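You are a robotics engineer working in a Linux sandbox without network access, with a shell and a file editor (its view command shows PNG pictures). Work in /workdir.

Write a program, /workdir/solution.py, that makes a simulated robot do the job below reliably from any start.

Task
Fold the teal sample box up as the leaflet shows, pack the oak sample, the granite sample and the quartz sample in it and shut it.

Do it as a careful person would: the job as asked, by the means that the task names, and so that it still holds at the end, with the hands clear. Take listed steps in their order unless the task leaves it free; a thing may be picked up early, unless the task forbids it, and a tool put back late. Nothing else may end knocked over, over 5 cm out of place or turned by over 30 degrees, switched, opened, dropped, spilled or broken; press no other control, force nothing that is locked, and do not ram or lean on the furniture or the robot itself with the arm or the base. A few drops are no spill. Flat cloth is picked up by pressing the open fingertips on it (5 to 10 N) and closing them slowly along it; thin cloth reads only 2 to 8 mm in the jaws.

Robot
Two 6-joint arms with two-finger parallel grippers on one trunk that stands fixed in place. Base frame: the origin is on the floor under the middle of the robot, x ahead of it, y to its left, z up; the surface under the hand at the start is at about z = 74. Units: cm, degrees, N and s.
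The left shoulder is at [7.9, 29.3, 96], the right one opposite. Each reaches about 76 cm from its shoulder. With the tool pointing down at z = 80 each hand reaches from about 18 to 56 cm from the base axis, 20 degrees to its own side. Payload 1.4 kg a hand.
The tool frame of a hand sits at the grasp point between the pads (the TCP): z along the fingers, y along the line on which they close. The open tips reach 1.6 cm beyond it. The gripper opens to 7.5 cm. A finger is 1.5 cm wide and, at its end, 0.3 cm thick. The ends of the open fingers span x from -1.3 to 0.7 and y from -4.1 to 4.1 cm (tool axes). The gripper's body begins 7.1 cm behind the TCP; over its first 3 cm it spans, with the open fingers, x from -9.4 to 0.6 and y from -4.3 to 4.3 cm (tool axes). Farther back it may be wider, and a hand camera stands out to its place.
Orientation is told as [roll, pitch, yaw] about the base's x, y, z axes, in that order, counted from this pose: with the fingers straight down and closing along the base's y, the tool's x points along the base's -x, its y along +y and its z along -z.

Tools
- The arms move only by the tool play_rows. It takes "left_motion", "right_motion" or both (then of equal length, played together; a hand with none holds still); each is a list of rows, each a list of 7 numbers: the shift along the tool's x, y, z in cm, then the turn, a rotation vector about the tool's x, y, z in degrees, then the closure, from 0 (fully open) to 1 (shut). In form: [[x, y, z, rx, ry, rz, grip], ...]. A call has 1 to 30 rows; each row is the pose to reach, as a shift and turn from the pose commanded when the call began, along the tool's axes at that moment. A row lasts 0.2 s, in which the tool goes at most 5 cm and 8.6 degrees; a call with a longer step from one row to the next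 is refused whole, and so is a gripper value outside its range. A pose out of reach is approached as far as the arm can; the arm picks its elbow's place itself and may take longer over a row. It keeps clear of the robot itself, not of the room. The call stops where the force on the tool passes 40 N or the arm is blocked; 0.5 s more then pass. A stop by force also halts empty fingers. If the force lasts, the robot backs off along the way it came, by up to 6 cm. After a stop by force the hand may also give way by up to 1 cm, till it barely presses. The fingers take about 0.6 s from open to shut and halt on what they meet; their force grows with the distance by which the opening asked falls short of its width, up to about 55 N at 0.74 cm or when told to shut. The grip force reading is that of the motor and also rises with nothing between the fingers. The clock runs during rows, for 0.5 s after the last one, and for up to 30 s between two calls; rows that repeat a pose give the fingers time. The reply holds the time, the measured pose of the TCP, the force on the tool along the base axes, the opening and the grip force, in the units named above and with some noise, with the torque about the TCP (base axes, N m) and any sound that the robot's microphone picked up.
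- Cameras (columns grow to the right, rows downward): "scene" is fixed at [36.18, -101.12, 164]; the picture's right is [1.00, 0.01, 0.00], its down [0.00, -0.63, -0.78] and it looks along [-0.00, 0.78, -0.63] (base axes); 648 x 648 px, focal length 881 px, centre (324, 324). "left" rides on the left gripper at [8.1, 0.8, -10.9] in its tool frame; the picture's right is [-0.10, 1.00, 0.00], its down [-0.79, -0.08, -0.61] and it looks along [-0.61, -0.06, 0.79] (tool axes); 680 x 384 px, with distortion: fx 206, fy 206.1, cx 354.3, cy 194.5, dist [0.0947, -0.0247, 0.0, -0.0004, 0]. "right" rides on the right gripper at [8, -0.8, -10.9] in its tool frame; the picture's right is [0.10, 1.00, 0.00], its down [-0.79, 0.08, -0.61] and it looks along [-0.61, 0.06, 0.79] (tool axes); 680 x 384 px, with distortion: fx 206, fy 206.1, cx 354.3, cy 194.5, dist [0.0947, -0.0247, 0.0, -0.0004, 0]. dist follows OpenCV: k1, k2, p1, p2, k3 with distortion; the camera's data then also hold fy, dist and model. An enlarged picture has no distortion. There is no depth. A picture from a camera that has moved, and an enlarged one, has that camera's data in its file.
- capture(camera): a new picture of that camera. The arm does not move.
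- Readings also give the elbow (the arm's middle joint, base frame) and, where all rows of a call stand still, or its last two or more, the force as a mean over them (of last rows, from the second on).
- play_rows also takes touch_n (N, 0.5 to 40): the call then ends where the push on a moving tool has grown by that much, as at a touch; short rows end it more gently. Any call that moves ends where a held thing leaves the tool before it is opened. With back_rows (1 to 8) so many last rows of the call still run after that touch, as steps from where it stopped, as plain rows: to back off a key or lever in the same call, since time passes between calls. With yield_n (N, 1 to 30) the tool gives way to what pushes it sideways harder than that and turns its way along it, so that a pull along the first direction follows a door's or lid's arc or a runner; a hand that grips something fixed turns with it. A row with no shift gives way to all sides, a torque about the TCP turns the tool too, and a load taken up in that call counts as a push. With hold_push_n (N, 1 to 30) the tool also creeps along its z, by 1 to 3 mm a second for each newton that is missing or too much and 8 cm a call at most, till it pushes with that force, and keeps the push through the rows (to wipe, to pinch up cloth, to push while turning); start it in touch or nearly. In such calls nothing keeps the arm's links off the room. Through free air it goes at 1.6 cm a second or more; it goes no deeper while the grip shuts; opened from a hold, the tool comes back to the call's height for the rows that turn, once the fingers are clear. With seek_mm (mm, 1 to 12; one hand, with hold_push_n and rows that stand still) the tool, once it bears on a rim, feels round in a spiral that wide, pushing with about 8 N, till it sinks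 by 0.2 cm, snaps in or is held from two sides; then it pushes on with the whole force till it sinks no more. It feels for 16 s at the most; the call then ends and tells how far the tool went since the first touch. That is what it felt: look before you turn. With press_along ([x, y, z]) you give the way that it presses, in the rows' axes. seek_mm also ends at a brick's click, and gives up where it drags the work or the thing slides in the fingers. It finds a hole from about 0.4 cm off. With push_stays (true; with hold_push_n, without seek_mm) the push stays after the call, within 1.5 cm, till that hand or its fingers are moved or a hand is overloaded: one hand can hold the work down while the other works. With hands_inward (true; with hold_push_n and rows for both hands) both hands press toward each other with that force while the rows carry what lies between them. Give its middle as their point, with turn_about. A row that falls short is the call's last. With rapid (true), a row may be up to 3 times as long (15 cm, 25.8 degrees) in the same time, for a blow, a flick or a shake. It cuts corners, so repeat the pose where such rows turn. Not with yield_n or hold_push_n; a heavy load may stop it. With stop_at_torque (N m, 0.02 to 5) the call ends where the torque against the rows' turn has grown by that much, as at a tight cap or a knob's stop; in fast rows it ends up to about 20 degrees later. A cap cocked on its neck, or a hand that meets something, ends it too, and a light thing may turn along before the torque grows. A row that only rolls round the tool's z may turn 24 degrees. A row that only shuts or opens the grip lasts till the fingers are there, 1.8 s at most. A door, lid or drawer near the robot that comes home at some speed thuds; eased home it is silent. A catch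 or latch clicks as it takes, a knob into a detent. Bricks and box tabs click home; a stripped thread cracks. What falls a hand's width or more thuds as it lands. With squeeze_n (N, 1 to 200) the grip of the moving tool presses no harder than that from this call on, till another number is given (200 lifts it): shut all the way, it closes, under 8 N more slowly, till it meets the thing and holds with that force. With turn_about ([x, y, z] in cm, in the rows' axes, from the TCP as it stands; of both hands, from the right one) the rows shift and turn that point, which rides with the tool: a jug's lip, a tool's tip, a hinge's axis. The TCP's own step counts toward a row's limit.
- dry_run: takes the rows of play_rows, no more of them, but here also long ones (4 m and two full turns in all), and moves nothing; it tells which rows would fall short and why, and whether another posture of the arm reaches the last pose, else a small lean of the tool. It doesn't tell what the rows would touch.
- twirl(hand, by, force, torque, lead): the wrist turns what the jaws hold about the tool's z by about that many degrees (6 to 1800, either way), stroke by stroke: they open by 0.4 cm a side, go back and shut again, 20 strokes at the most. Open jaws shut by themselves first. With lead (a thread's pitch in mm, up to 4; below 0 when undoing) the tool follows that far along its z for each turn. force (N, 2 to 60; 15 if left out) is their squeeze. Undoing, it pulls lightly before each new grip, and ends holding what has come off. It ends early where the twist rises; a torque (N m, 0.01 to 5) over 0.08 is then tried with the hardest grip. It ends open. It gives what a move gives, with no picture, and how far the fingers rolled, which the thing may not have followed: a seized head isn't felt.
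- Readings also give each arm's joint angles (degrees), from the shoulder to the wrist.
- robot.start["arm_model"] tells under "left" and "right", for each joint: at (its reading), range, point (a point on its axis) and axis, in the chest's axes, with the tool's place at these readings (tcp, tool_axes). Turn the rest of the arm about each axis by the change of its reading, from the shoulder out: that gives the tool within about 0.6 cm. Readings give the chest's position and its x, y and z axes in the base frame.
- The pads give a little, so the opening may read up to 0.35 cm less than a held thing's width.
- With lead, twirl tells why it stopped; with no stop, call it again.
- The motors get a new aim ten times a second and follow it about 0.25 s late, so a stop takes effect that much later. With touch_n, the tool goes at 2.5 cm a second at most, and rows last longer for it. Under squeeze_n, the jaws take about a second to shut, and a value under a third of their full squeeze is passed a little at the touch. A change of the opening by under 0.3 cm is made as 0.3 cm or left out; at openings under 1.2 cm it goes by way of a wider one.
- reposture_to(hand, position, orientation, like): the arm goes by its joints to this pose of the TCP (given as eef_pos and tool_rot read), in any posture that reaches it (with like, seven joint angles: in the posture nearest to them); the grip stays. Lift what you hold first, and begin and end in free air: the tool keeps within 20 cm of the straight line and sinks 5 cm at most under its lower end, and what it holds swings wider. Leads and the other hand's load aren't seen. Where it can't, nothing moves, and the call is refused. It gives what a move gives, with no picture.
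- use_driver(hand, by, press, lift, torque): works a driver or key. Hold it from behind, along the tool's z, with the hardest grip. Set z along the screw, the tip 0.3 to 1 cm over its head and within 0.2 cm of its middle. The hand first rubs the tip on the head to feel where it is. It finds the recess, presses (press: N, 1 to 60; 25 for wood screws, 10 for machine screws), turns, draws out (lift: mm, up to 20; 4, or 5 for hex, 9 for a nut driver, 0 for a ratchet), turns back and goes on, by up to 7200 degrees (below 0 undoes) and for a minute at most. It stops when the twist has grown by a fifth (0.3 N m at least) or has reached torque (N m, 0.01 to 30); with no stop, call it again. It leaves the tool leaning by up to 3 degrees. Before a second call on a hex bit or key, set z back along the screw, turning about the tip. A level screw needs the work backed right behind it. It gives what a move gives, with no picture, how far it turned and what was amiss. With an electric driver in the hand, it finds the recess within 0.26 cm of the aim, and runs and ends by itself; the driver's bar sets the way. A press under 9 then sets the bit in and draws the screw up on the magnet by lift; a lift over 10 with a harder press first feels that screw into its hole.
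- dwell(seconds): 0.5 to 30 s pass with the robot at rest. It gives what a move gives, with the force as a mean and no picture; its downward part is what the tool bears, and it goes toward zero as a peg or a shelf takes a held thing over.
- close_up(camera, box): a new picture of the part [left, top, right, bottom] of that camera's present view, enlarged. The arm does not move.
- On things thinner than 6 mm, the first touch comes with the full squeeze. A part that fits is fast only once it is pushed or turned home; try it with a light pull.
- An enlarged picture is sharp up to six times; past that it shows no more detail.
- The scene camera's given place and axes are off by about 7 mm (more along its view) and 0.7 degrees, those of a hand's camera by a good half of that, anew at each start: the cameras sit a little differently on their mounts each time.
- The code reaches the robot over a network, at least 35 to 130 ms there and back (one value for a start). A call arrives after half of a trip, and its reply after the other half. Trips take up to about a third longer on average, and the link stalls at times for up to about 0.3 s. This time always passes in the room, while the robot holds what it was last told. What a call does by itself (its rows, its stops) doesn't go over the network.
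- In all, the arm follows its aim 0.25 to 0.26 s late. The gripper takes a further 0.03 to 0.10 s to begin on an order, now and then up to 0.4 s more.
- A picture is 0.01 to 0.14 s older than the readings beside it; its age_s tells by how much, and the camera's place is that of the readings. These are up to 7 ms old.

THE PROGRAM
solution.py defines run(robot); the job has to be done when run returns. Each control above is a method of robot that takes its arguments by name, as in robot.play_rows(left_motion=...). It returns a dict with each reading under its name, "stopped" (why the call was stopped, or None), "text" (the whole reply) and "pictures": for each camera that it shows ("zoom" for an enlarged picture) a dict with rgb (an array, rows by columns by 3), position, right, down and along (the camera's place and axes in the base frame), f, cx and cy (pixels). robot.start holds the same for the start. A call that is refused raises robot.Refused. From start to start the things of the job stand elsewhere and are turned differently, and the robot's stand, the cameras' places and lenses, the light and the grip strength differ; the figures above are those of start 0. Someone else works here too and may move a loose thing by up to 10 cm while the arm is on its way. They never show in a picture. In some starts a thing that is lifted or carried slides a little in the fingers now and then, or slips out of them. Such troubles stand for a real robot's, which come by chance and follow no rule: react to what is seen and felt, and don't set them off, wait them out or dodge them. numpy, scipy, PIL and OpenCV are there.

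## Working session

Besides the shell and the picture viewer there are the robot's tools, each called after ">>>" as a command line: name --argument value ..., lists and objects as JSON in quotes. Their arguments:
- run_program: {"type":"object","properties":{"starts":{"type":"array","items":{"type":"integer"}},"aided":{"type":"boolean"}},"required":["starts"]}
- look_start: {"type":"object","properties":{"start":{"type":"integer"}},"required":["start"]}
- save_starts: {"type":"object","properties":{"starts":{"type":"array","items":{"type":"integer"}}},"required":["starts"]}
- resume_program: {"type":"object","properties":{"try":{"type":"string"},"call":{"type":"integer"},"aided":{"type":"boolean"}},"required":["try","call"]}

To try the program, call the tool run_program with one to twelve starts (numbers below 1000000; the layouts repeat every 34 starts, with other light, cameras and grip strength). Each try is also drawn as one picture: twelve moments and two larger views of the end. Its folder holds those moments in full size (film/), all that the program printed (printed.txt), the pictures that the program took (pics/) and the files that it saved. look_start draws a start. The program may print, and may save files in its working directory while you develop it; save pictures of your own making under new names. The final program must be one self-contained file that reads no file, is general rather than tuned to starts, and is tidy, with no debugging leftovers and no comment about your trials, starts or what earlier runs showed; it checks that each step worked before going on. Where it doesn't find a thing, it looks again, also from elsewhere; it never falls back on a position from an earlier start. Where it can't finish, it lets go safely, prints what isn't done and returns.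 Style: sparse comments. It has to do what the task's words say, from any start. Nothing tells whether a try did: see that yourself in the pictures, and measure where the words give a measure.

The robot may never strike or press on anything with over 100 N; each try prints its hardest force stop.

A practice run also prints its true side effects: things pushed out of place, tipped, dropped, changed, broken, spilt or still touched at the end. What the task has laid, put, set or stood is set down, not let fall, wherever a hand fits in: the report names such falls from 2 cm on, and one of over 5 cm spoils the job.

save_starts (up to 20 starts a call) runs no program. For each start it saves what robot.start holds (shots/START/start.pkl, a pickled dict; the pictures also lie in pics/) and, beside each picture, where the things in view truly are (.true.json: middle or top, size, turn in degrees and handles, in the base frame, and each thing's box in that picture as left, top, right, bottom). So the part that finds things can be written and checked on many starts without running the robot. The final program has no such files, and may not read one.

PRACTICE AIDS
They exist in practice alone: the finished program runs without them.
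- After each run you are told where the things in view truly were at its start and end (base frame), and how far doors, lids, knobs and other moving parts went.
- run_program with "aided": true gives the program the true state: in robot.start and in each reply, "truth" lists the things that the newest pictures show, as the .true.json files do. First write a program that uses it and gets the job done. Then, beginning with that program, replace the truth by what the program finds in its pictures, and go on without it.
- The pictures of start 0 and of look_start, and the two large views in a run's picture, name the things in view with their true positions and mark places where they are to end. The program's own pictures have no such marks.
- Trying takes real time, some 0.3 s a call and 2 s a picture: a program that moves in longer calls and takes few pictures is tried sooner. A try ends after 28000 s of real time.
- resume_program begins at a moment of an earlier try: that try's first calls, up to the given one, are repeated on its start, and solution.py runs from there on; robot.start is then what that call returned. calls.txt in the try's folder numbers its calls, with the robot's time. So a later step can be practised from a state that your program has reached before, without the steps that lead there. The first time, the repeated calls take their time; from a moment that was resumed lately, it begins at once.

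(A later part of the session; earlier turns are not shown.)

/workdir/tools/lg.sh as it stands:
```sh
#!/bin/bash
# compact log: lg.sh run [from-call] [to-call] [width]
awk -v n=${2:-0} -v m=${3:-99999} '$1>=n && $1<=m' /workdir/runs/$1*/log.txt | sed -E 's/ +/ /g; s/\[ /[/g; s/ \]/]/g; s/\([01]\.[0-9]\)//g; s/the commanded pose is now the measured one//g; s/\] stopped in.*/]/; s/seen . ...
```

>>> run_program --starts '[36,44,51,52]' --aided true

```text
start 36: the program ran to its end; ended at 751 s after 453 calls; force stops 0; side effects: none; picture: runs/087_start36/film.png
truly, at the start (base frame, cm): teal sample box middle [38.0, 2.9, 74.1], turned 4.0 degrees; oak sample middle [39.6, 46.0, 75.0], turned 92.0 degrees; teal sample box inside top [37.9, 3.1, 74.3], turned 4.0 degrees; granite sample middle [36.9, -26.3, 75.0], turned 143.0 degrees; quartz sample middle [57.8, -21.0, 75.0], turned -96.0 degrees; teal sample box left front ear middle [26.6, -8.6, 74.1], turned to -0.0 degrees (shut 90.0, open 0.0); teal sample box inner wall middle [39.1, -13.2, 74.1], turned to -0.0 degrees (shut 90.0, open 0.0); teal sample box wall top middle [38.9, -10.4, 74.1], turned to -0.0 degrees (shut 90.0, open 0.0); teal sample box front wall middle [38.7, -7.7, 74.1], turned to -0.0 degrees (shut 90.0, open 0.0); teal sample box left back ear middle [25.2, 12.6, 74.1], turned to 0.0 degrees (shut 90.0, open 0.0); teal sample box left side middle [25.9, 2.1, 74.1], turned to 0.0 degrees (shut 90.0, open 0.0); teal sample box back wall middle [37.2, 13.5, 74.1], turned to -0.0 degrees (shut 90.0, open 0.0); teal sample box left lid wing middle [25.4, 23.2, 74.1], turned to 0.0 degrees (shut 90.0, open 0.0); teal sample box lid middle [36.5, 23.6, 74.1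], turned to 0.0 degrees (shut 90.0, open 0.0); teal sample box right front ear middle [50.8, -6.9, 74.1], turned to -0.0 degrees (shut 90.0, open 0.0); teal sample box right back ear middle [49.3, 14.3, 74.1], turned to 0.0 degrees (shut 90.0, open 0.0)
truly, at the end (base frame, cm): teal sample box middle [36.0, 0.2, 74.1], turned 2.0 degrees; oak sample middle [39.6, 46.0, 75.0], turned 92.0 degrees; teal sample box inside top [36.0, 0.4, 74.3], turned 2.0 degrees; granite sample middle [35.7, -48.3, 75.0], turned 90.0 degrees; quartz sample middle [56.3, -44.8, 75.0], turned 90.0 degrees; teal sample box left back ear middle [28.8, 7.6, 76.6], turned to 95.2 degrees (shut 90.0, open 0.0); teal sample box right back ear middle [42.7, 8.0, 76.6], turned to 94.8 degrees (shut 90.0, open 0.0); teal sample box back wall middle [35.7, 10.8, 74.1], turned to -0.0 degrees (shut 90.0, open 0.0); teal sample box left side middle [26.3, -0.1, 76.6], turned to 89.4 degrees (shut 90.0, open 0.0); teal sample box right side middle [45.7, 0.5, 76.6], turned to 89.4 degrees (shut 90.0, open 0.0); teal sample box right lid wing middle [46.4, 21.6, 74.2], turned to 0.1 degrees (shut 90.0, open 0.0); teal sample box lid middle [35.4, 20.9, 74.1], turned to 0.0 degrees (shut 90.0, open 0.0); teal sample box left front ear middle [29.5, -7.8, 76.6], turned to 89.6 degrees (shut 90.0, open 0.0); teal sample box wall top middle [36.2, -7.7, 79.0], turned to 92.3 degrees (shut 90.0, open 0.0); teal sample box inner wall middle [36.2, -7.3, 76.6], turned to 86.8 degrees (shut 90.0, open 0.0); teal sample box front wall middle [36.2, -8.0, 76.6], turned to 89.4 degrees (shut 90.0, open 0.0)
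truly, parts that move: teal sample box left front ear turns from 90 (shut) to 0 (open) degrees: -0 at the start, -55.2 to 172 on the way, 89.6 at the end; teal sample box inner wall turns from 90 (shut) to 0 (open) degrees: -0 at the start, -0 to 110.7 on the way, 86.8 at the end; teal sample box wall top turns from 90 (shut) to 0 (open) degrees: -0 at the start, -0.6 to 97.2 on the way, 92.3 at the end; teal sample box front wall turns from 90 (shut) to 0 (open) degrees: -0 at the start, -0.1 to 90.8 on the way, 89.4 at the end; teal sample box left back ear turns from 90 (shut) to 0 (open) degrees: 0 at the start, -63 to 172 on the way, 95.2 at the end; teal sample box left side turns from 90 (shut) to 0 (open) degrees: 0 at the start, 0 to 156 on the way, 89.4 at the end; teal sample box back wall turns from 90 (shut) to 0 (open) degrees: -0 at the start, -0.5 to 0.4 on the way, -0 at the end; teal sample box left lid wing turns from 90 (shut) to 0 (open) degrees: 0 at the start, 0 to 0.1 on the way, 0.1 at the end
<study@51> cr-rs=10 cr-rs=48 sw-rs=94 ca-g ca-q (39,-0,21) cr-ls=24 sw-ls=91 <sides@241> tu-rfe=95 (38,-0,0) tu-lfe=93 <ears@307> cr-iw=14 ro- la- <wall@391> tu-lbe=96 (36,1,2) FAILED: the arms cannot be drawn back

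start 44: the program ran to its end; ended at 835 s after 530 calls; force stops 0; side effects: none; picture: runs/087_start44/film.png
truly, at the start (base frame, cm): teal sample box middle [50.1, 4.7, 74.1], turned 176.0 degrees; oak sample middle [66.2, 42.7, 75.0], turned 101.0 degrees; teal sample box inside top [50.1, 4.5, 74.3], turned 176.0 degrees; granite sample middle [37.7, -41.6, 75.0], turned -104.0 degrees; quartz sample middle [61.4, -46.9, 75.0], turned -101.0 degrees; teal sample box right lid wing middle [37.7, -15.6, 74.1], turned to 0.0 degrees (shut 90.0, open 0.0); teal sample box right back ear middle [37.4, -5.1, 74.1], turned to 0.0 degrees (shut 90.0, open 0.0); teal sample box lid middle [48.8, -16.0, 74.1], turned to 0.0 degrees (shut 90.0, open 0.0); teal sample box right side middle [38.0, 5.5, 74.1], turned to 0.0 degrees (shut 90.0, open 0.0); teal sample box back wall middle [49.4, -5.9, 74.1], turned to -0.0 degrees (shut 90.0, open 0.0); teal sample box lid flap middle [48.2, -25.6, 74.1], turned to 0.0 degrees (shut 90.0, open 0.0); teal sample box left lid wing middle [59.8, -17.0, 74.1], turned to 0.0 degrees (shut 90.0, open 0.0); teal sample box right front ear middle [38.7, 16.2, 74.1], turned to -0.0 degrees (shut 90.0, open 0.0); teal sample box left back ear middle [61.5, -6.6, 74.1], turned to 0.0 degrees (shut 90.0, open 0.0); teal sample box inner wall middle [51.2, 20.8, 74.1], turned to 0.0 degrees (shut 90.0, open 0.0); teal sample box front wall middle [50.8, 15.3, 74.1], turned to -0.0 degrees (shut 90.0, open 0.0)
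truly, at the end (base frame, cm): teal sample box middle [40.6, -0.2, 74.2], turned -173.0 degrees; oak sample middle [66.2, 42.7, 75.0], turned 101.0 degrees; teal sample box inside top [40.6, -0.4, 74.3], turned -173.0 degrees; granite sample middle [37.6, -41.8, 75.0], turned -105.0 degrees; quartz sample middle [61.4, -46.9, 75.0], turned -101.0 degrees; teal sample box right lid wing middle [32.1, -22.5, 74.2], turned to 0.2 degrees (shut 90.0, open 0.0); teal sample box lid flap middle [44.2, -30.4, 74.2], turned to 0.0 degrees (shut 90.0, open 0.0); teal sample box right back ear middle [31.4, -11.9, 76.6], turned to -18.5 degrees (shut 90.0, open 0.0); teal sample box lid middle [43.1, -20.8, 74.1], turned to 0.0 degrees (shut 90.0, open 0.0); teal sample box wall top middle [39.6, 7.6, 79.2], turned to 70.3 degrees (shut 90.0, open 0.0); teal sample box right front ear middle [33.0, 6.7, 76.5], turned to 89.6 degrees (shut 90.0, open 0.0); teal sample box front wall middle [39.6, 7.9, 76.6], turned to 89.5 degrees (shut 90.0, open 0.0); teal sample box inner wall middle [39.7, 7.1, 76.9], turned to 105.2 degrees (shut 90.0, open 0.0); teal sample box back wall middle [41.9, -10.8, 74.2], turned to -0.0 degrees (shut 90.0, open 0.0); teal sample box left front ear middle [46.3, 8.3, 76.5], turned to 89.6 degrees (shut 90.0, open 0.0); teal sample box left lid wing middle [54.1, -19.8, 74.2], turned to 0.0 degrees (shut 90.0, open 0.0)
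truly, parts that move: teal sample box right lid wing turns from 90 (shut) to 0 (open) degrees: 0 at the start, 0 to 0.2 on the way, 0.2 at the end; teal sample box right back ear turns from 90 (shut) to 0 (open) degrees: 0 at the start, -62.2 to 1.1 on the way, -18.5 at the end; teal sample box lid turns from 90 (shut) to 0 (open) degrees: 0 at the start, -0.3 to 0.1 on the way, 0 at the end; teal sample box right side turns from 90 (shut) to 0 (open) degrees: 0 at the start, 0 to 155.8 on the way, 91.1 at the end; teal sample box back wall turns from 90 (shut) to 0 (open) degrees: -0 at the start, -1 to 1.2 on the way, -0 at the end; teal sample box lid flap turns from 90 (shut) to 0 (open) degrees: 0 at the start, 0 to 0 on the way, 0 at the end; teal sample box left lid wing turns from 90 (shut) to 0 (open) degrees: 0 at the start, 0 to 0 on the way, 0 at the end; teal sample box right front ear turns from 90 (shut) to 0 (open) degrees: -0 at the start, -55.2 to 172 on the way, 89.6 at the end
<study@51> cr-iw=12 [the fingers missed the card] (50,3,177) [the fingers missed the card] (50,1,177) [the fingers missed the card] (50,-1,177) [the fingers missed the card] (49,-2,177) [the fingers missed the card] (49,-4,177) (38,-2,157) cr-ls=24 sw-ls=93 (40,0,143) cr-rs=23 sw-rs=91 <sides@283> (38,-0,179) tu-lfe=94 (40,0,186) (41,0,187) tu-rfe=93 <ears@380> ro- la- la- la- la- la- FAILED: rolling the front wall

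start 51: the program ran to its end; ended at 864 s after 511 calls; force stops 2, the hardest at 40 N; side effects: none; picture: runs/087_start51/film.png
truly, at the start (base frame, cm): teal sample box middle [30.0, -0.3, 74.1], turned 167.0 degrees; oak sample middle [33.2, 30.7, 75.0], turned -88.0 degrees; teal sample box inside top [30.0, -0.5, 74.3], turned 167.0 degrees; granite sample middle [33.9, -54.9, 75.0], turned 175.0 degrees; quartz sample middle [54.7, -50.4, 75.0], turned 96.0 degrees; teal sample box right side middle [18.2, 2.5, 74.1], turned to 0.0 degrees (shut 90.0, open 0.0); teal sample box back wall middle [27.5, -10.6, 74.1], turned to -0.0 degrees (shut 90.0, open 0.0); teal sample box front wall middle [32.5, 10.0, 74.1], turned to -0.0 degrees (shut 90.0, open 0.0); teal sample box right back ear middle [15.8, -7.8, 74.1], turned to 0.0 degrees (shut 90.0, open 0.0); teal sample box wall top middle [33.1, 12.8, 74.1], turned to -0.0 degrees (shut 90.0, open 0.0); teal sample box right front ear middle [20.7, 13.0, 74.1], turned to -0.0 degrees (shut 90.0, open 0.0); teal sample box left side middle [41.8, -3.1, 74.1], turned to 0.0 degrees (shut 90.0, open 0.0); teal sample box inner wall middle [33.8, 15.4, 74.1], turned to 0.0 degrees (shut 90.0, open 0.0); teal sample box left back ear middle [39.3, -13.4, 74.1], turned to 0.0 degrees (shut 90.0, open 0.0); teal sample box left front ear middle [44.3, 7.3, 74.1], turned to -0.0 degrees (shut 90.0, open 0.0); teal sample box lid middle [25.2, -20.5, 74.1], turned to 0.0 degrees (shut 90.0, open 0.0)
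truly, at the end (base frame, cm): teal sample box middle [34.2, -3.7, 74.2], turned 165.0 degrees; oak sample middle [44.5, 47.6, 75.0], turned 0.0 degrees; teal sample box inside top [34.2, -3.8, 74.3], turned 165.0 degrees; granite sample middle [33.9, -54.9, 75.0], turned 175.0 degrees; quartz sample middle [54.7, -50.4, 75.0], turned 96.0 degrees; teal sample box lid middle [28.8, -23.7, 74.1], turned to 0.0 degrees (shut 90.0, open 0.0); teal sample box back wall middle [31.4, -13.9, 74.2], turned to -0.0 degrees (shut 90.0, open 0.0); teal sample box right back ear middle [20.6, -10.2, 76.6], turned to -42.6 degrees (shut 90.0, open 0.0); teal sample box right lid wing middle [18.0, -21.1, 74.2], turned to 0.2 degrees (shut 90.0, open 0.0); teal sample box left back ear middle [38.9, -12.8, 76.6], turned to 94.9 degrees (shut 90.0, open 0.0); teal sample box lid flap middle [26.2, -33.0, 74.2], turned to 0.1 degrees (shut 90.0, open 0.0); teal sample box right side middle [25.0, -1.1, 76.6], turned to 91.1 degrees (shut 90.0, open 0.0); teal sample box left lid wing middle [39.4, -26.9, 74.2], turned to 0.1 degrees (shut 90.0, open 0.0); teal sample box left side middle [43.6, -6.2, 76.6], turned to 89.2 degrees (shut 90.0, open 0.0); teal sample box right front ear middle [29.8, 5.6, 76.5], turned to 89.6 degrees (shut 90.0, open 0.0); teal sample box inner wall middle [36.2, 3.5, 76.6], turned to 89.2 degrees (shut 90.0, open 0.0)
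truly, parts that move: teal sample box right side turns from 90 (shut) to 0 (open) degrees: 0 at the start, 0 to 161.2 on the way, 91.1 at the end; teal sample box back wall turns from 90 (shut) to 0 (open) degrees: -0 at the start, -0.7 to 0.7 on the way, -0 at the end; teal sample box front wall turns from 90 (shut) to 0 (open) degrees: -0 at the start, -0.1 to 90.9 on the way, 89.4 at the end; teal sample box right back ear turns from 90 (shut) to 0 (open) degrees: 0 at the start, -78.9 to 0 on the way, -42.6 at the end; teal sample box wall top turns from 90 (shut) to 0 (open) degrees: -0 at the start, -0 to 97.4 on the way, 90 at the end; teal sample box right front ear turns from 90 (shut) to 0 (open) degrees: -0 at the start, -78.9 to 167.3 on the way, 89.6 at the end; teal sample box left side turns from 90 (shut) to 0 (open) degrees: 0 at the start, 0 to 160.7 on the way, 89.2 at the end; teal sample box inner wall turns from 90 (shut) to 0 (open) degrees: 0 at the start, -0.1 to 109.9 on the way, 89.2 at the end
Traceback (most recent call last):
  File "/workdir/dev.py", line 43, in guard
    try:f()
        ~^^
  File "solution.py", line 4, in <lambda>
    j=Dev(robot);j.guard(lambda:(j.study(),j.mark('study'),j.finish()))
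                                                           ~~~~~~~~^^
  File "/workdir/job.py", line 173, in finish
    self.fold()
    ~~~~~~~~~^^
  File "/workdir/job.py", line 150, in fold
    self.work('turning the back ears in', self.bends(BACK_EARS, 84, 155), (38, 0, -5))
    ~~~~~~~~~^^^^^^^^^^^^^^^^^^^^^^^^^^^^^^^^^^^^^^^^^^^^^^^^^^^^^^^^^^^^^^^^^^^^^^^^^
  File "/workdir/job.py", line 53, in work
    self.carry_out(plans[np.argmax(margins)])
    ~~~~~~~~~~~~~~^^^^^^^^^^^^^^^^^^^^^^^^^^^
  File "/workdir/dev.py", line 35, in carry_out
    super().carry_out(move);s.save('c%d'%s.robot.n)
    ~~~~~~~~~~~~~~~~~^^^^^^
  File "/workdir/job.py", line 15, in carry_out
    self.survey()
    ~~~~~~~~~~~^^
  File "/workdir/survey.py", line 140, in survey
    self.park()
    ~~~~~~~~~^^
  File "/workdir/survey.py", line 56, in park
    self.anchor(arm)
    ~~~~~~~~~~~^^^^^
  File "/workdir/arms.py", line 165, in anchor
    self.take(self.robot.reposture_to(hand=arm.name, position=p.tolist(), orientation=angles.tolist(), like=arm.joints))
              ~~~~~~~~~~~~~~~~~~~~~~~^^^^^^^^^^^^^^^^^^^^^^^^^^^^^^^^^^^^^^^^^^^^^^^^^^^^^^^^^^^^^^^^^^^^^^^^^^^^^^^^^^
  File "/workdir/rig.py", line 16, in call
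    s.n+=1;r=getattr(s.r,f)(**kw);s.upd(r)
             ~~~~~~~~~~~~~~^^^^^^
Refused: it found no way there; nothing moved
<study@52> cr-ls=26 sw-ls=93 (34,-0,166) [the way was blocked] cr-rs=1 [a move was cut short] cr-rs=1 [a move was cut short] cr-rs=1 cr-rs=12 ca-o (34,7,165) (39,15,166) sw-rs=94 <sides@292> (35,3,173) tu-lfe=94 (36,0,165) tu-rfe=90 <ears@375> cr-iw=17 [a move was cut short] ro- ro- la- <wall@489>

start 52: the program ran to its end; ended at 525 s after 352 calls; force stops 0; side effects: none; picture: runs/087_start52/film.png
truly, at the start (base frame, cm): teal sample box middle [46.4, 4.6, 74.1], turned -8.0 degrees; oak sample middle [68.5, 42.4, 75.0], turned -97.0 degrees; teal sample box inside top [46.4, 4.8, 74.3], turned -8.0 degrees; granite sample middle [42.6, -19.9, 75.0], turned 170.0 degrees; quartz sample middle [70.6, -18.6, 75.0], turned 112.0 degrees; teal sample box left back ear middle [36.0, 16.8, 74.1], turned to 0.0 degrees (shut 90.0, open 0.0); teal sample box left side middle [34.4, 6.4, 74.1], turned to 0.0 degrees (shut 90.0, open 0.0); teal sample box left lid wing middle [38.6, 27.0, 74.1], turned to 0.0 degrees (shut 90.0, open 0.0); teal sample box back wall middle [48.0, 15.1, 74.1], turned to -0.0 degrees (shut 90.0, open 0.0); teal sample box lid middle [49.5, 25.1, 74.1], turned to 0.0 degrees (shut 90.0, open 0.0); teal sample box left front ear middle [32.9, -4.3, 74.1], turned to -0.0 degrees (shut 90.0, open 0.0); teal sample box inner wall middle [44.0, -11.4, 74.1], turned to -0.0 degrees (shut 90.0, open 0.0); teal sample box wall top middle [44.4, -8.7, 74.1], turned to -0.0 degrees (shut 90.0, open 0.0); teal sample box front wall middle [44.9, -5.9, 74.1], turned to -0.0 degrees (shut 90.0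, open 0.0); teal sample box lid flap middle [50.9, 34.6, 74.1], turned to 0.0 degrees (shut 90.0, open 0.0); teal sample box right back ear middle [59.9, 13.3, 74.1], turned to 0.0 degrees (shut 90.0, open 0.0)
truly, at the end (base frame, cm): teal sample box middle [39.5, -0.2, 74.2], turned 37.0 degrees; oak sample middle [68.5, 42.4, 75.0], turned -97.0 degrees; teal sample box inside top [39.3, -0.1, 74.3], turned 37.0 degrees; granite sample middle [42.9, -48.3, 75.0], turned 179.0 degrees; quartz sample middle [70.6, -18.6, 75.0], turned 112.0 degrees; teal sample box right lid wing middle [35.7, 23.2, 74.2], turned to 0.0 degrees (shut 90.0, open 0.0); teal sample box lid flap middle [21.2, 24.0, 74.1], turned to -0.0 degrees (shut 90.0, open 0.0); teal sample box lid middle [27.0, 16.3, 74.1], turned to 0.1 degrees (shut 90.0, open 0.0); teal sample box left front ear middle [36.2, -16.1, 74.2], turned to 0.5 degrees (shut 90.0, open 0.0); teal sample box right back ear middle [42.6, 14.5, 76.7], turned to -42.3 degrees (shut 90.0, open 0.0); teal sample box back wall middle [33.1, 8.3, 74.2], turned to -0.1 degrees (shut 90.0, open 0.0); teal sample box left side middle [29.8, -7.5, 74.2], turned to 0.4 degrees (shut 90.0, open 0.0); teal sample box inner wall middle [49.0, -13.0, 75.1], turned to 21.9 degrees (shut 90.0, open 0.0); teal sample box left lid wing middle [17.9, 9.9, 74.2], turned to 0.1 degrees (shut 90.0, open 0.0); teal sample box wall top middle [47.5, -11.0, 74.2], turned to 1.4 degrees (shut 90.0, open 0.0); teal sample box front wall middle [45.8, -8.7, 74.2], turned to 0.1 degrees (shut 90.0, open 0.0)
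truly, parts that move: teal sample box left back ear turns from 90 (shut) to 0 (open) degrees: 0 at the start, 0 to 0.5 on the way, 0.5 at the end; teal sample box left side turns from 90 (shut) to 0 (open) degrees: 0 at the start, 0 to 0.4 on the way, 0.4 at the end; teal sample box left lid wing turns from 90 (shut) to 0 (open) degrees: 0 at the start, 0 to 0.1 on the way, 0.1 at the end; teal sample box back wall turns from 90 (shut) to 0 (open) degrees: -0 at the start, -1.3 to -0 on the way, -0.1 at the end; teal sample box lid turns from 90 (shut) to 0 (open) degrees: 0 at the start, -0.4 to 0.1 on the way, 0.1 at the end; teal sample box left front ear turns from 90 (shut) to 0 (open) degrees: -0 at the start, -0 to 0.6 on the way, 0.5 at the end; teal sample box inner wall turns from 90 (shut) to 0 (open) degrees: -0 at the start, -0.1 to 44.5 on the way, 21.9 at the end; teal sample box wall top turns from 90 (shut) to 0 (open) degrees: -0 at the start, -0 to 4 on the way, 1.4 at the end
<study@51> ca-g cr-iw=24 (39,2,22) cr-rs=28 sw-rs=94 (39,-0,36) (38,-0,36) (39,-0,36) (39,-0,37) (39,-0,36) (39,0,37) (39,0,36) (39,0,37) (39,0,37) (39,0,37) (39,0,37) FAILED: raising the sides
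```

```bash
cd /workdir
tools/lg.sh 087_start36 51 125 170 | grep -v "raising"; echo; tools/lg.sh 087_start36 425 460 200
```

```text
51 study 0.64 [38.4 3.2 4.1] [0.7 0. 0.7 -2.3 2. 0.3 -0.1 0.5 0.1 -0.1 0.4 -0.8 0.3 0.3 0.4] [-0.1 0.4 0.1 -2.6 -0.9 -0.2 -0.4 0. 0.4 -0.2 0.5 -0.7 -0.1 0.1 -0.3]
51 samples {'oak': ((1.2781081942316803), ([39.6, 46.1, 89.7])), 'granite': ((1.4358681188179376), ([37.4, -26.1, 143.])), 'quartz': ((1.5921323342290672), ([58.3, -20.7,
58 landed l tip [49.4 10. 73.9] rpy [-2. -0. -86.] F [-0.8 0.2 3.2] w 7.50 [-0. -0. -0.2]
61 bear l tip [48.8 9.9 73.5] rpy [-3. 0. -86.] F [6.4 0.5 26.8] w 7.49 [-0.6 -0.1 -0.6] [-0.6 -0.1 -1.] cop -2.9
62 clamp l tip [48.7 9.9 73.5] rpy [-4. 1. -86.] F [4.9 0.9 26.7] w 6.80 21.0
63 rolled l tip [46.9 9.8 74.9] rpy [38. 1. -86.] F [1.5 -1.4 11.5] w 3.24
72 seen TRUE [37.5 2.9 4.] rs 10
78 landed l tip [49. 10.5 74.] rpy [-2. 5. -86.] F [0.7 -0.3 1.6] w 7.43 [0.1 -0.1 -0.2]
82 bear l tip [48.3 10.4 73.5] rpy [-3. 5. -86.] F [8.7 -0.2 27.8] w 7.37 [-0.6 -0.1 -0.6] [-0.7 -0.1 -1.] cop -3.1
83 clamp l tip [48.1 10.4 73.5] rpy [-3. 6. -86.] F [7. 0.3 27.4] w 6.42 18.3
84 rolled l tip [47.3 10.5 75.5] rpy [42. 4. -82.] F [6.2 0.3 15.2] w 4.30
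93 seen TRUE [36.3 2.6 4.] rs 28
100 hold r tip [30.5 2.4 74.1] rpy [-14. -0. 90.] F [0.3 0.2 18.4] w 0.00 [30.7 2.4 74.3]
104 down l tip [51.4 4.1 74.] rpy [3. 8. 80.] F [0.5 0.1 0.2] w 0.00 [51.4 4. 74.2]
105 gate l tip [46.4 3.8 77.1] rpy [4. 7. 80.] F [5.1 -0.9 1.] w 0.00 90.0 [-0.4 -0.6]
106 gate l tip [45.8 3.8 77.] rpy [4. 7. 80.] F [6.1 0.7 1.8] w 0.00 105.0 [-0.2 -0.7]
107 gate l tip [44.7 3.8 76.5] rpy [4. 7. 80.] F [5. 0.1 2.6] w 0.00 120.0 [-0.7 -0.7]
108 gate l tip [44.2 3.8 76.2] rpy [3. 7. 80.] F [6.5 -0.5 3.4] w 0.00 135.0 [-0.4 -0.9]
109 gate l tip [44. 3.8 75.9] rpy [2. 7. 81.] F [6.3 0.2 9.4] w 0.00 150.0 [-0. -1.1]
110 gate l tip [43.3 4.1 75.1] rpy [2. 6. 81.] F [7.5 -2. 23.7] w 0.00 160.0 [-0.6 -0.8]
110 swept l tip [43.3 4.1 75.1] rpy [2. 6. 81.] F [7.5 -2. 23.7] w 0.00 [42.8 3.3 75.9] [6.1 0.5 27.8]
121 seen TRUE [36.2 2.6 4.] rs 93 rfe -42 rbe -42
121 station 1.5 [39. 0. 22.] 6
121 bring [39. 0. 22.] right side ['granite', 'quartz']
124 glance 1.52 granite [37.4 -26.2 143.5] [0.1 0.2 0.5] [36.9, -26.3, 75.0]

431 seen TRUE [36. 0.2 2.] ls 89 rs 92 lfe 90 rfe 90 lbe 95 rbe -41 fw 89 wt 92 iw 87
431 turning the back ears in [('tuck_ear', 'right back ear')] [1.4]
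439 hold r tip [31.7 12.1 74.2] rpy [0. -19. 75.] F [0.2 -0.3 19.7] w 7.43 [32. 12.4 74.3]
443 swept l tip [45.1 5.2 77.3] rpy [-4. 1. 80.] F [-3.7 3.8 1.8] w 0.00 [43.4 5.4 76.2] [-4.4 1.9 0.1]
443 hold r tip [31.8 12.1 74.2] rpy [0. -19. 75.] F [-0.5 0.3 19.5] w 7.43
444 TRUE [36. 0.2 2.] ls 89 rs 89 lfe 90 rfe 90 lbe 95 rbe 172 fw 89 wt 92 iw 87
449 route gap -0.0
450 !! ['right hand : row 3 (row 3: the arm would meet the other arm; short by 1.3 cm and 3.0 degrees)'] None [2.3, -1.5, -0.1] [-1.6, 3.0, -0.2]
451 !! ['right hand : row 2 (row 2: the arm would meet the other arm; short by 3.2 cm and 8.0 degrees)'] None [1.8, -2.3, -0.6] [-0.7, 3.9, 0.6]
452 !! ['right hand : row 2 (row 2: the arm would meet the other arm; short by 3.7 cm and 8.0 degrees)'] None [2.3, -2.4, -0.6] [-0.8, 3.9, -0.1]
453 !! ['right hand : row 2 (row 2: the arm would meet the other arm; short by 3.8 cm and 7.0 degrees)'] None [2.1, -3.1, 0.6] [-1.8, 3.9, -0.7]
```

```bash
cd /workdir; tools/lg.sh 087_start44 51 112 170; echo; tools/lg.sh 087_start44 380 450 150
```

```text
51 study 0.71 [50.1 5. 176.4] [-0.2 0.3 0.2 -0.9 -1.8 0.7 -0.2 0. 0.2 -0.6 0.4 -0.1 -0. 0. 0.5] [-0.1 -0.1 0.6 -2.5 0.7 0. -0.6 0.4 0.2 0.3 -0.2 -0.2 -0.6 -0.1 -0.2]
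51 samples {'oak': ((1.2393341694253623), ([65.8, 42.9, 101.7])), 'granite': ((1.4111367675191164), ([37.5, -41.4, 75.2])), 'quartz': ((1.5024198334240844), ([61.5, -46.4
51 raising the sides [('crease', 'left side'), ('crease', 'right side')] [-5. -3.1]
51 station 1.5 [39. 0. 158.] 6
51 bring [39. 0. 158.] inner wall []
57 landed l tip [49.7 20.5 74.1] rpy [-2. -10. -3.] F [-0.1 0.6 3.5] w 7.49 [0. 0.1 -0.2]
62 bear l tip [49.3 20.3 73.6] rpy [-2. -9. -3.] F [-0. 8.3 27.3] w 7.49 [-0.4 -0.1 -0.6] [-0.4 -0.1 -0.9] cop -2.3
63 clamp l tip [49.2 20.2 73.6] rpy [-2. -9. -3.] F [0.4 7.2 27.1] w 6.66 19.5
64 rolled l tip [49.4 19.4 75.6] rpy [40. -7. -9.] F [2.9 8.4 22.3] w 5.12
65 !! ['stopped in row 4 (left hand): the held thing left the tool; ']
76 seen TRUE [49.9 3.7 177.] iw 20
76 bring [39. 0. 158.] inner wall []
82 grip l tip [50.9 19.7 76.9] rpy [-40. -1. -3.] F [-0.9 0.1 0.3] w 0.00 [50.7 19.5 77.]
82 trouble: the fingers missed the card
90 seen TRUE [49.8 2.5 177.] iw 20
90 bring [39. 0. 158.] inner wall []
97 grip l tip [48.6 18.1 76.8] rpy [-40. 0. -4.] F [-0.8 0.1 0.3] w 0.00 [48.6 18.3 77.]
97 trouble: the fingers missed the card
105 seen TRUE [49.8 0.5 177.] iw 20
105 bring [39. 0. 158.] inner wall []
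111 grip l tip [50.8 16.3 77.1] rpy [-41. -9. 2.] F [-0.4 -0. 0.3] w 0.02 [50.5 16.2 77.]
111 trouble: the fingers missed the card

380 seen TRUE [40.6 -0.2 -173.] ls 92 rs 91 lfe 94 rfe 94 lbe -8 rbe -18 iw 21
380 rolling the front wall [('roll', None)] [0.9]
387 hold r tip [40.5 -1.4 74.1] rpy [12. 7. -29.] F [0.3 0.1 16.4] w 0.00 [40.7 -0.9 74.3]
392 rolled l tip [39.1 7. 75.5] rpy [-1. -14. 7.] F [-1.6 0.4 3.9] w 2.70 [-0.6 -0.3 0.2]
393 TRUE [40.6 -0.2 -173.] ls 92 rs 91 lfe 90 rfe 90 lbe -8 rbe -18 fw 88 wt 92 iw 62
397 low l tip [39.3 7.2 75.2] rpy [0. -14. 7.] F [-1.4 -1.4 2.4] w 2.69 [-0.3 -0.1 -0.2]
398 TRUE [40.6 -0.2 -173.] ls 92 rs 91 lfe 90 rfe 90 lbe -8 rbe -18 fw 89 wt 97 iw 60
399 pinch l tip [39.1 7.7 75.3] rpy [0. -14. 7.] F [0.4 0.3 1.6] w 0.86
400 TRUE [40.6 -0.2 -173.] ls 92 rs 91 lfe 90 rfe 90 lbe -8 rbe -18 fw 90 wt 70 iw 110
401 eased l tip [39.1 7.7 75.3] rpy [0. -14. 7.] F [0.8 -0.2 1.3] w 0.86 38.2
402 eased l tip [39.1 7.7 75.3] rpy [0. -14. 7.] F [0.9 0. 1.1] w 0.86 37.0
403 eased l tip [39.1 7.7 75.3] rpy [0. -14. 7.] F [0.9 -0.1 0.7] w 0.86 38.2
404 eased l tip [39.1 7.7 75.3] rpy [0. -14. 7.] F [0.8 0.1 0.8] w 0.86 37.7
405 eased l tip [39.1 7.7 75.3] rpy [0. -14. 7.] F [1. -0.1 0.9] w 0.86 38.0
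406 seated l tip [38.9 7.9 75.] rpy [0. -13. 7.] F [-0.1 0.2 22.1] w 0.86 None
407 TRUE [40.6 -0.2 -173.] ls 92 rs 91 lfe 90 rfe 90 lbe -8 rbe -18 fw 90 wt 70 iw 110
419 seen TRUE [40.6 -0.2 -173.] ls 92 rs 91 lfe 90 rfe 90 lbe -8 rbe -18 fw 90 wt 70 iw 108
419 rolling the front wall [('latch', None)] [3.2]
426 landed l tip [39.7 7.4 79.3] rpy [-0. 0. 72.] F [-0.4 0.6 0.6] w 0.00 [39.6 7.6 79.5]
427 latch l tip [39.7 7.7 79.1] rpy [0. -0. 72.] F [0.3 -0.6 11.8] w 0.00 [39.6 7.6 79.5] None
428 TRUE [40.6 -0.2 -173.] ls 92 rs 91 lfe 90 rfe 90 lbe -8 rbe -18 fw 90 wt 70 iw 108
429 latch l tip [39.6 7.8 79.] rpy [0. -1. 72.] F [0.4 -0.4 19.8] w 0.00 [39.6 7.6 79.5] None
430 TRUE [40.6 -0.2 -173.] ls 92 rs 91 lfe 90 rfe 90 lbe -8 rbe -18 fw 90 wt 70 iw 108
431 latch l tip [39.3 7.9 78.7] rpy [1. -1. 72.] F [-0.4 0.1 25.7] w 0.00 [39.6 7.6 79.5] None
432 TRUE [40.6 -0.2 -173.] ls 92 rs 91 lfe 90 rfe 90 lbe -8 rbe -18 fw 90 wt 70 iw 107
440 seen TRUE [40.6 -0.2 -173.] ls 92 rs 91 lfe 90 rfe 90 lbe -8 rbe -18 fw 90 wt 70 iw 108
440 rolling the front wall [('latch', None)] [3.4]
447 landed l tip [39.6 7.5 79.3] rpy [-0. -0. -108.] F [0.4 0. 1.4] w 0.00 [39.6 7.5 79.5]
448 latch l tip [39.6 7.5 79.2] rpy [-0. -0. -108.] F [0.6 -0.3 13.3] w 0.00 [39.6 7.5 79.5] None
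449 TRUE [40.6 -0.2 -173.] ls 92 rs 91 lfe 90 rfe 90 lbe -8 rbe -18 fw 90 wt 70 iw 107
450 latch l tip [39.5 7.5 79.1] rpy [-0. -0. -108.] F [0. 0.4 20.2] w 0.00 [39.6 7.5 79.5] None
```

```bash
cd /workdir; ls; wc -l *.py
```

```text
__pycache__
ak.py
arms.py
box.py
core.py
dev.py
exp.py
job.py
kin.py
lib.py
log.pkl
mock.py
moves.py
old
packing.py
pics
probes.pkl
rig.py
room.py
runs
scratch
shots
sight.py
solution.py
start0
survey.py
tools
    56 ak.py
   192 arms.py
   127 box.py
   240 core.py
    52 dev.py
    14 exp.py
   197 job.py
    32 kin.py
     5 lib.py
    61 mock.py
   339 moves.py
   187 packing.py
    43 rig.py
   109 room.py
   178 sight.py
     4 solution.py
   166 survey.py
  2002 total
```

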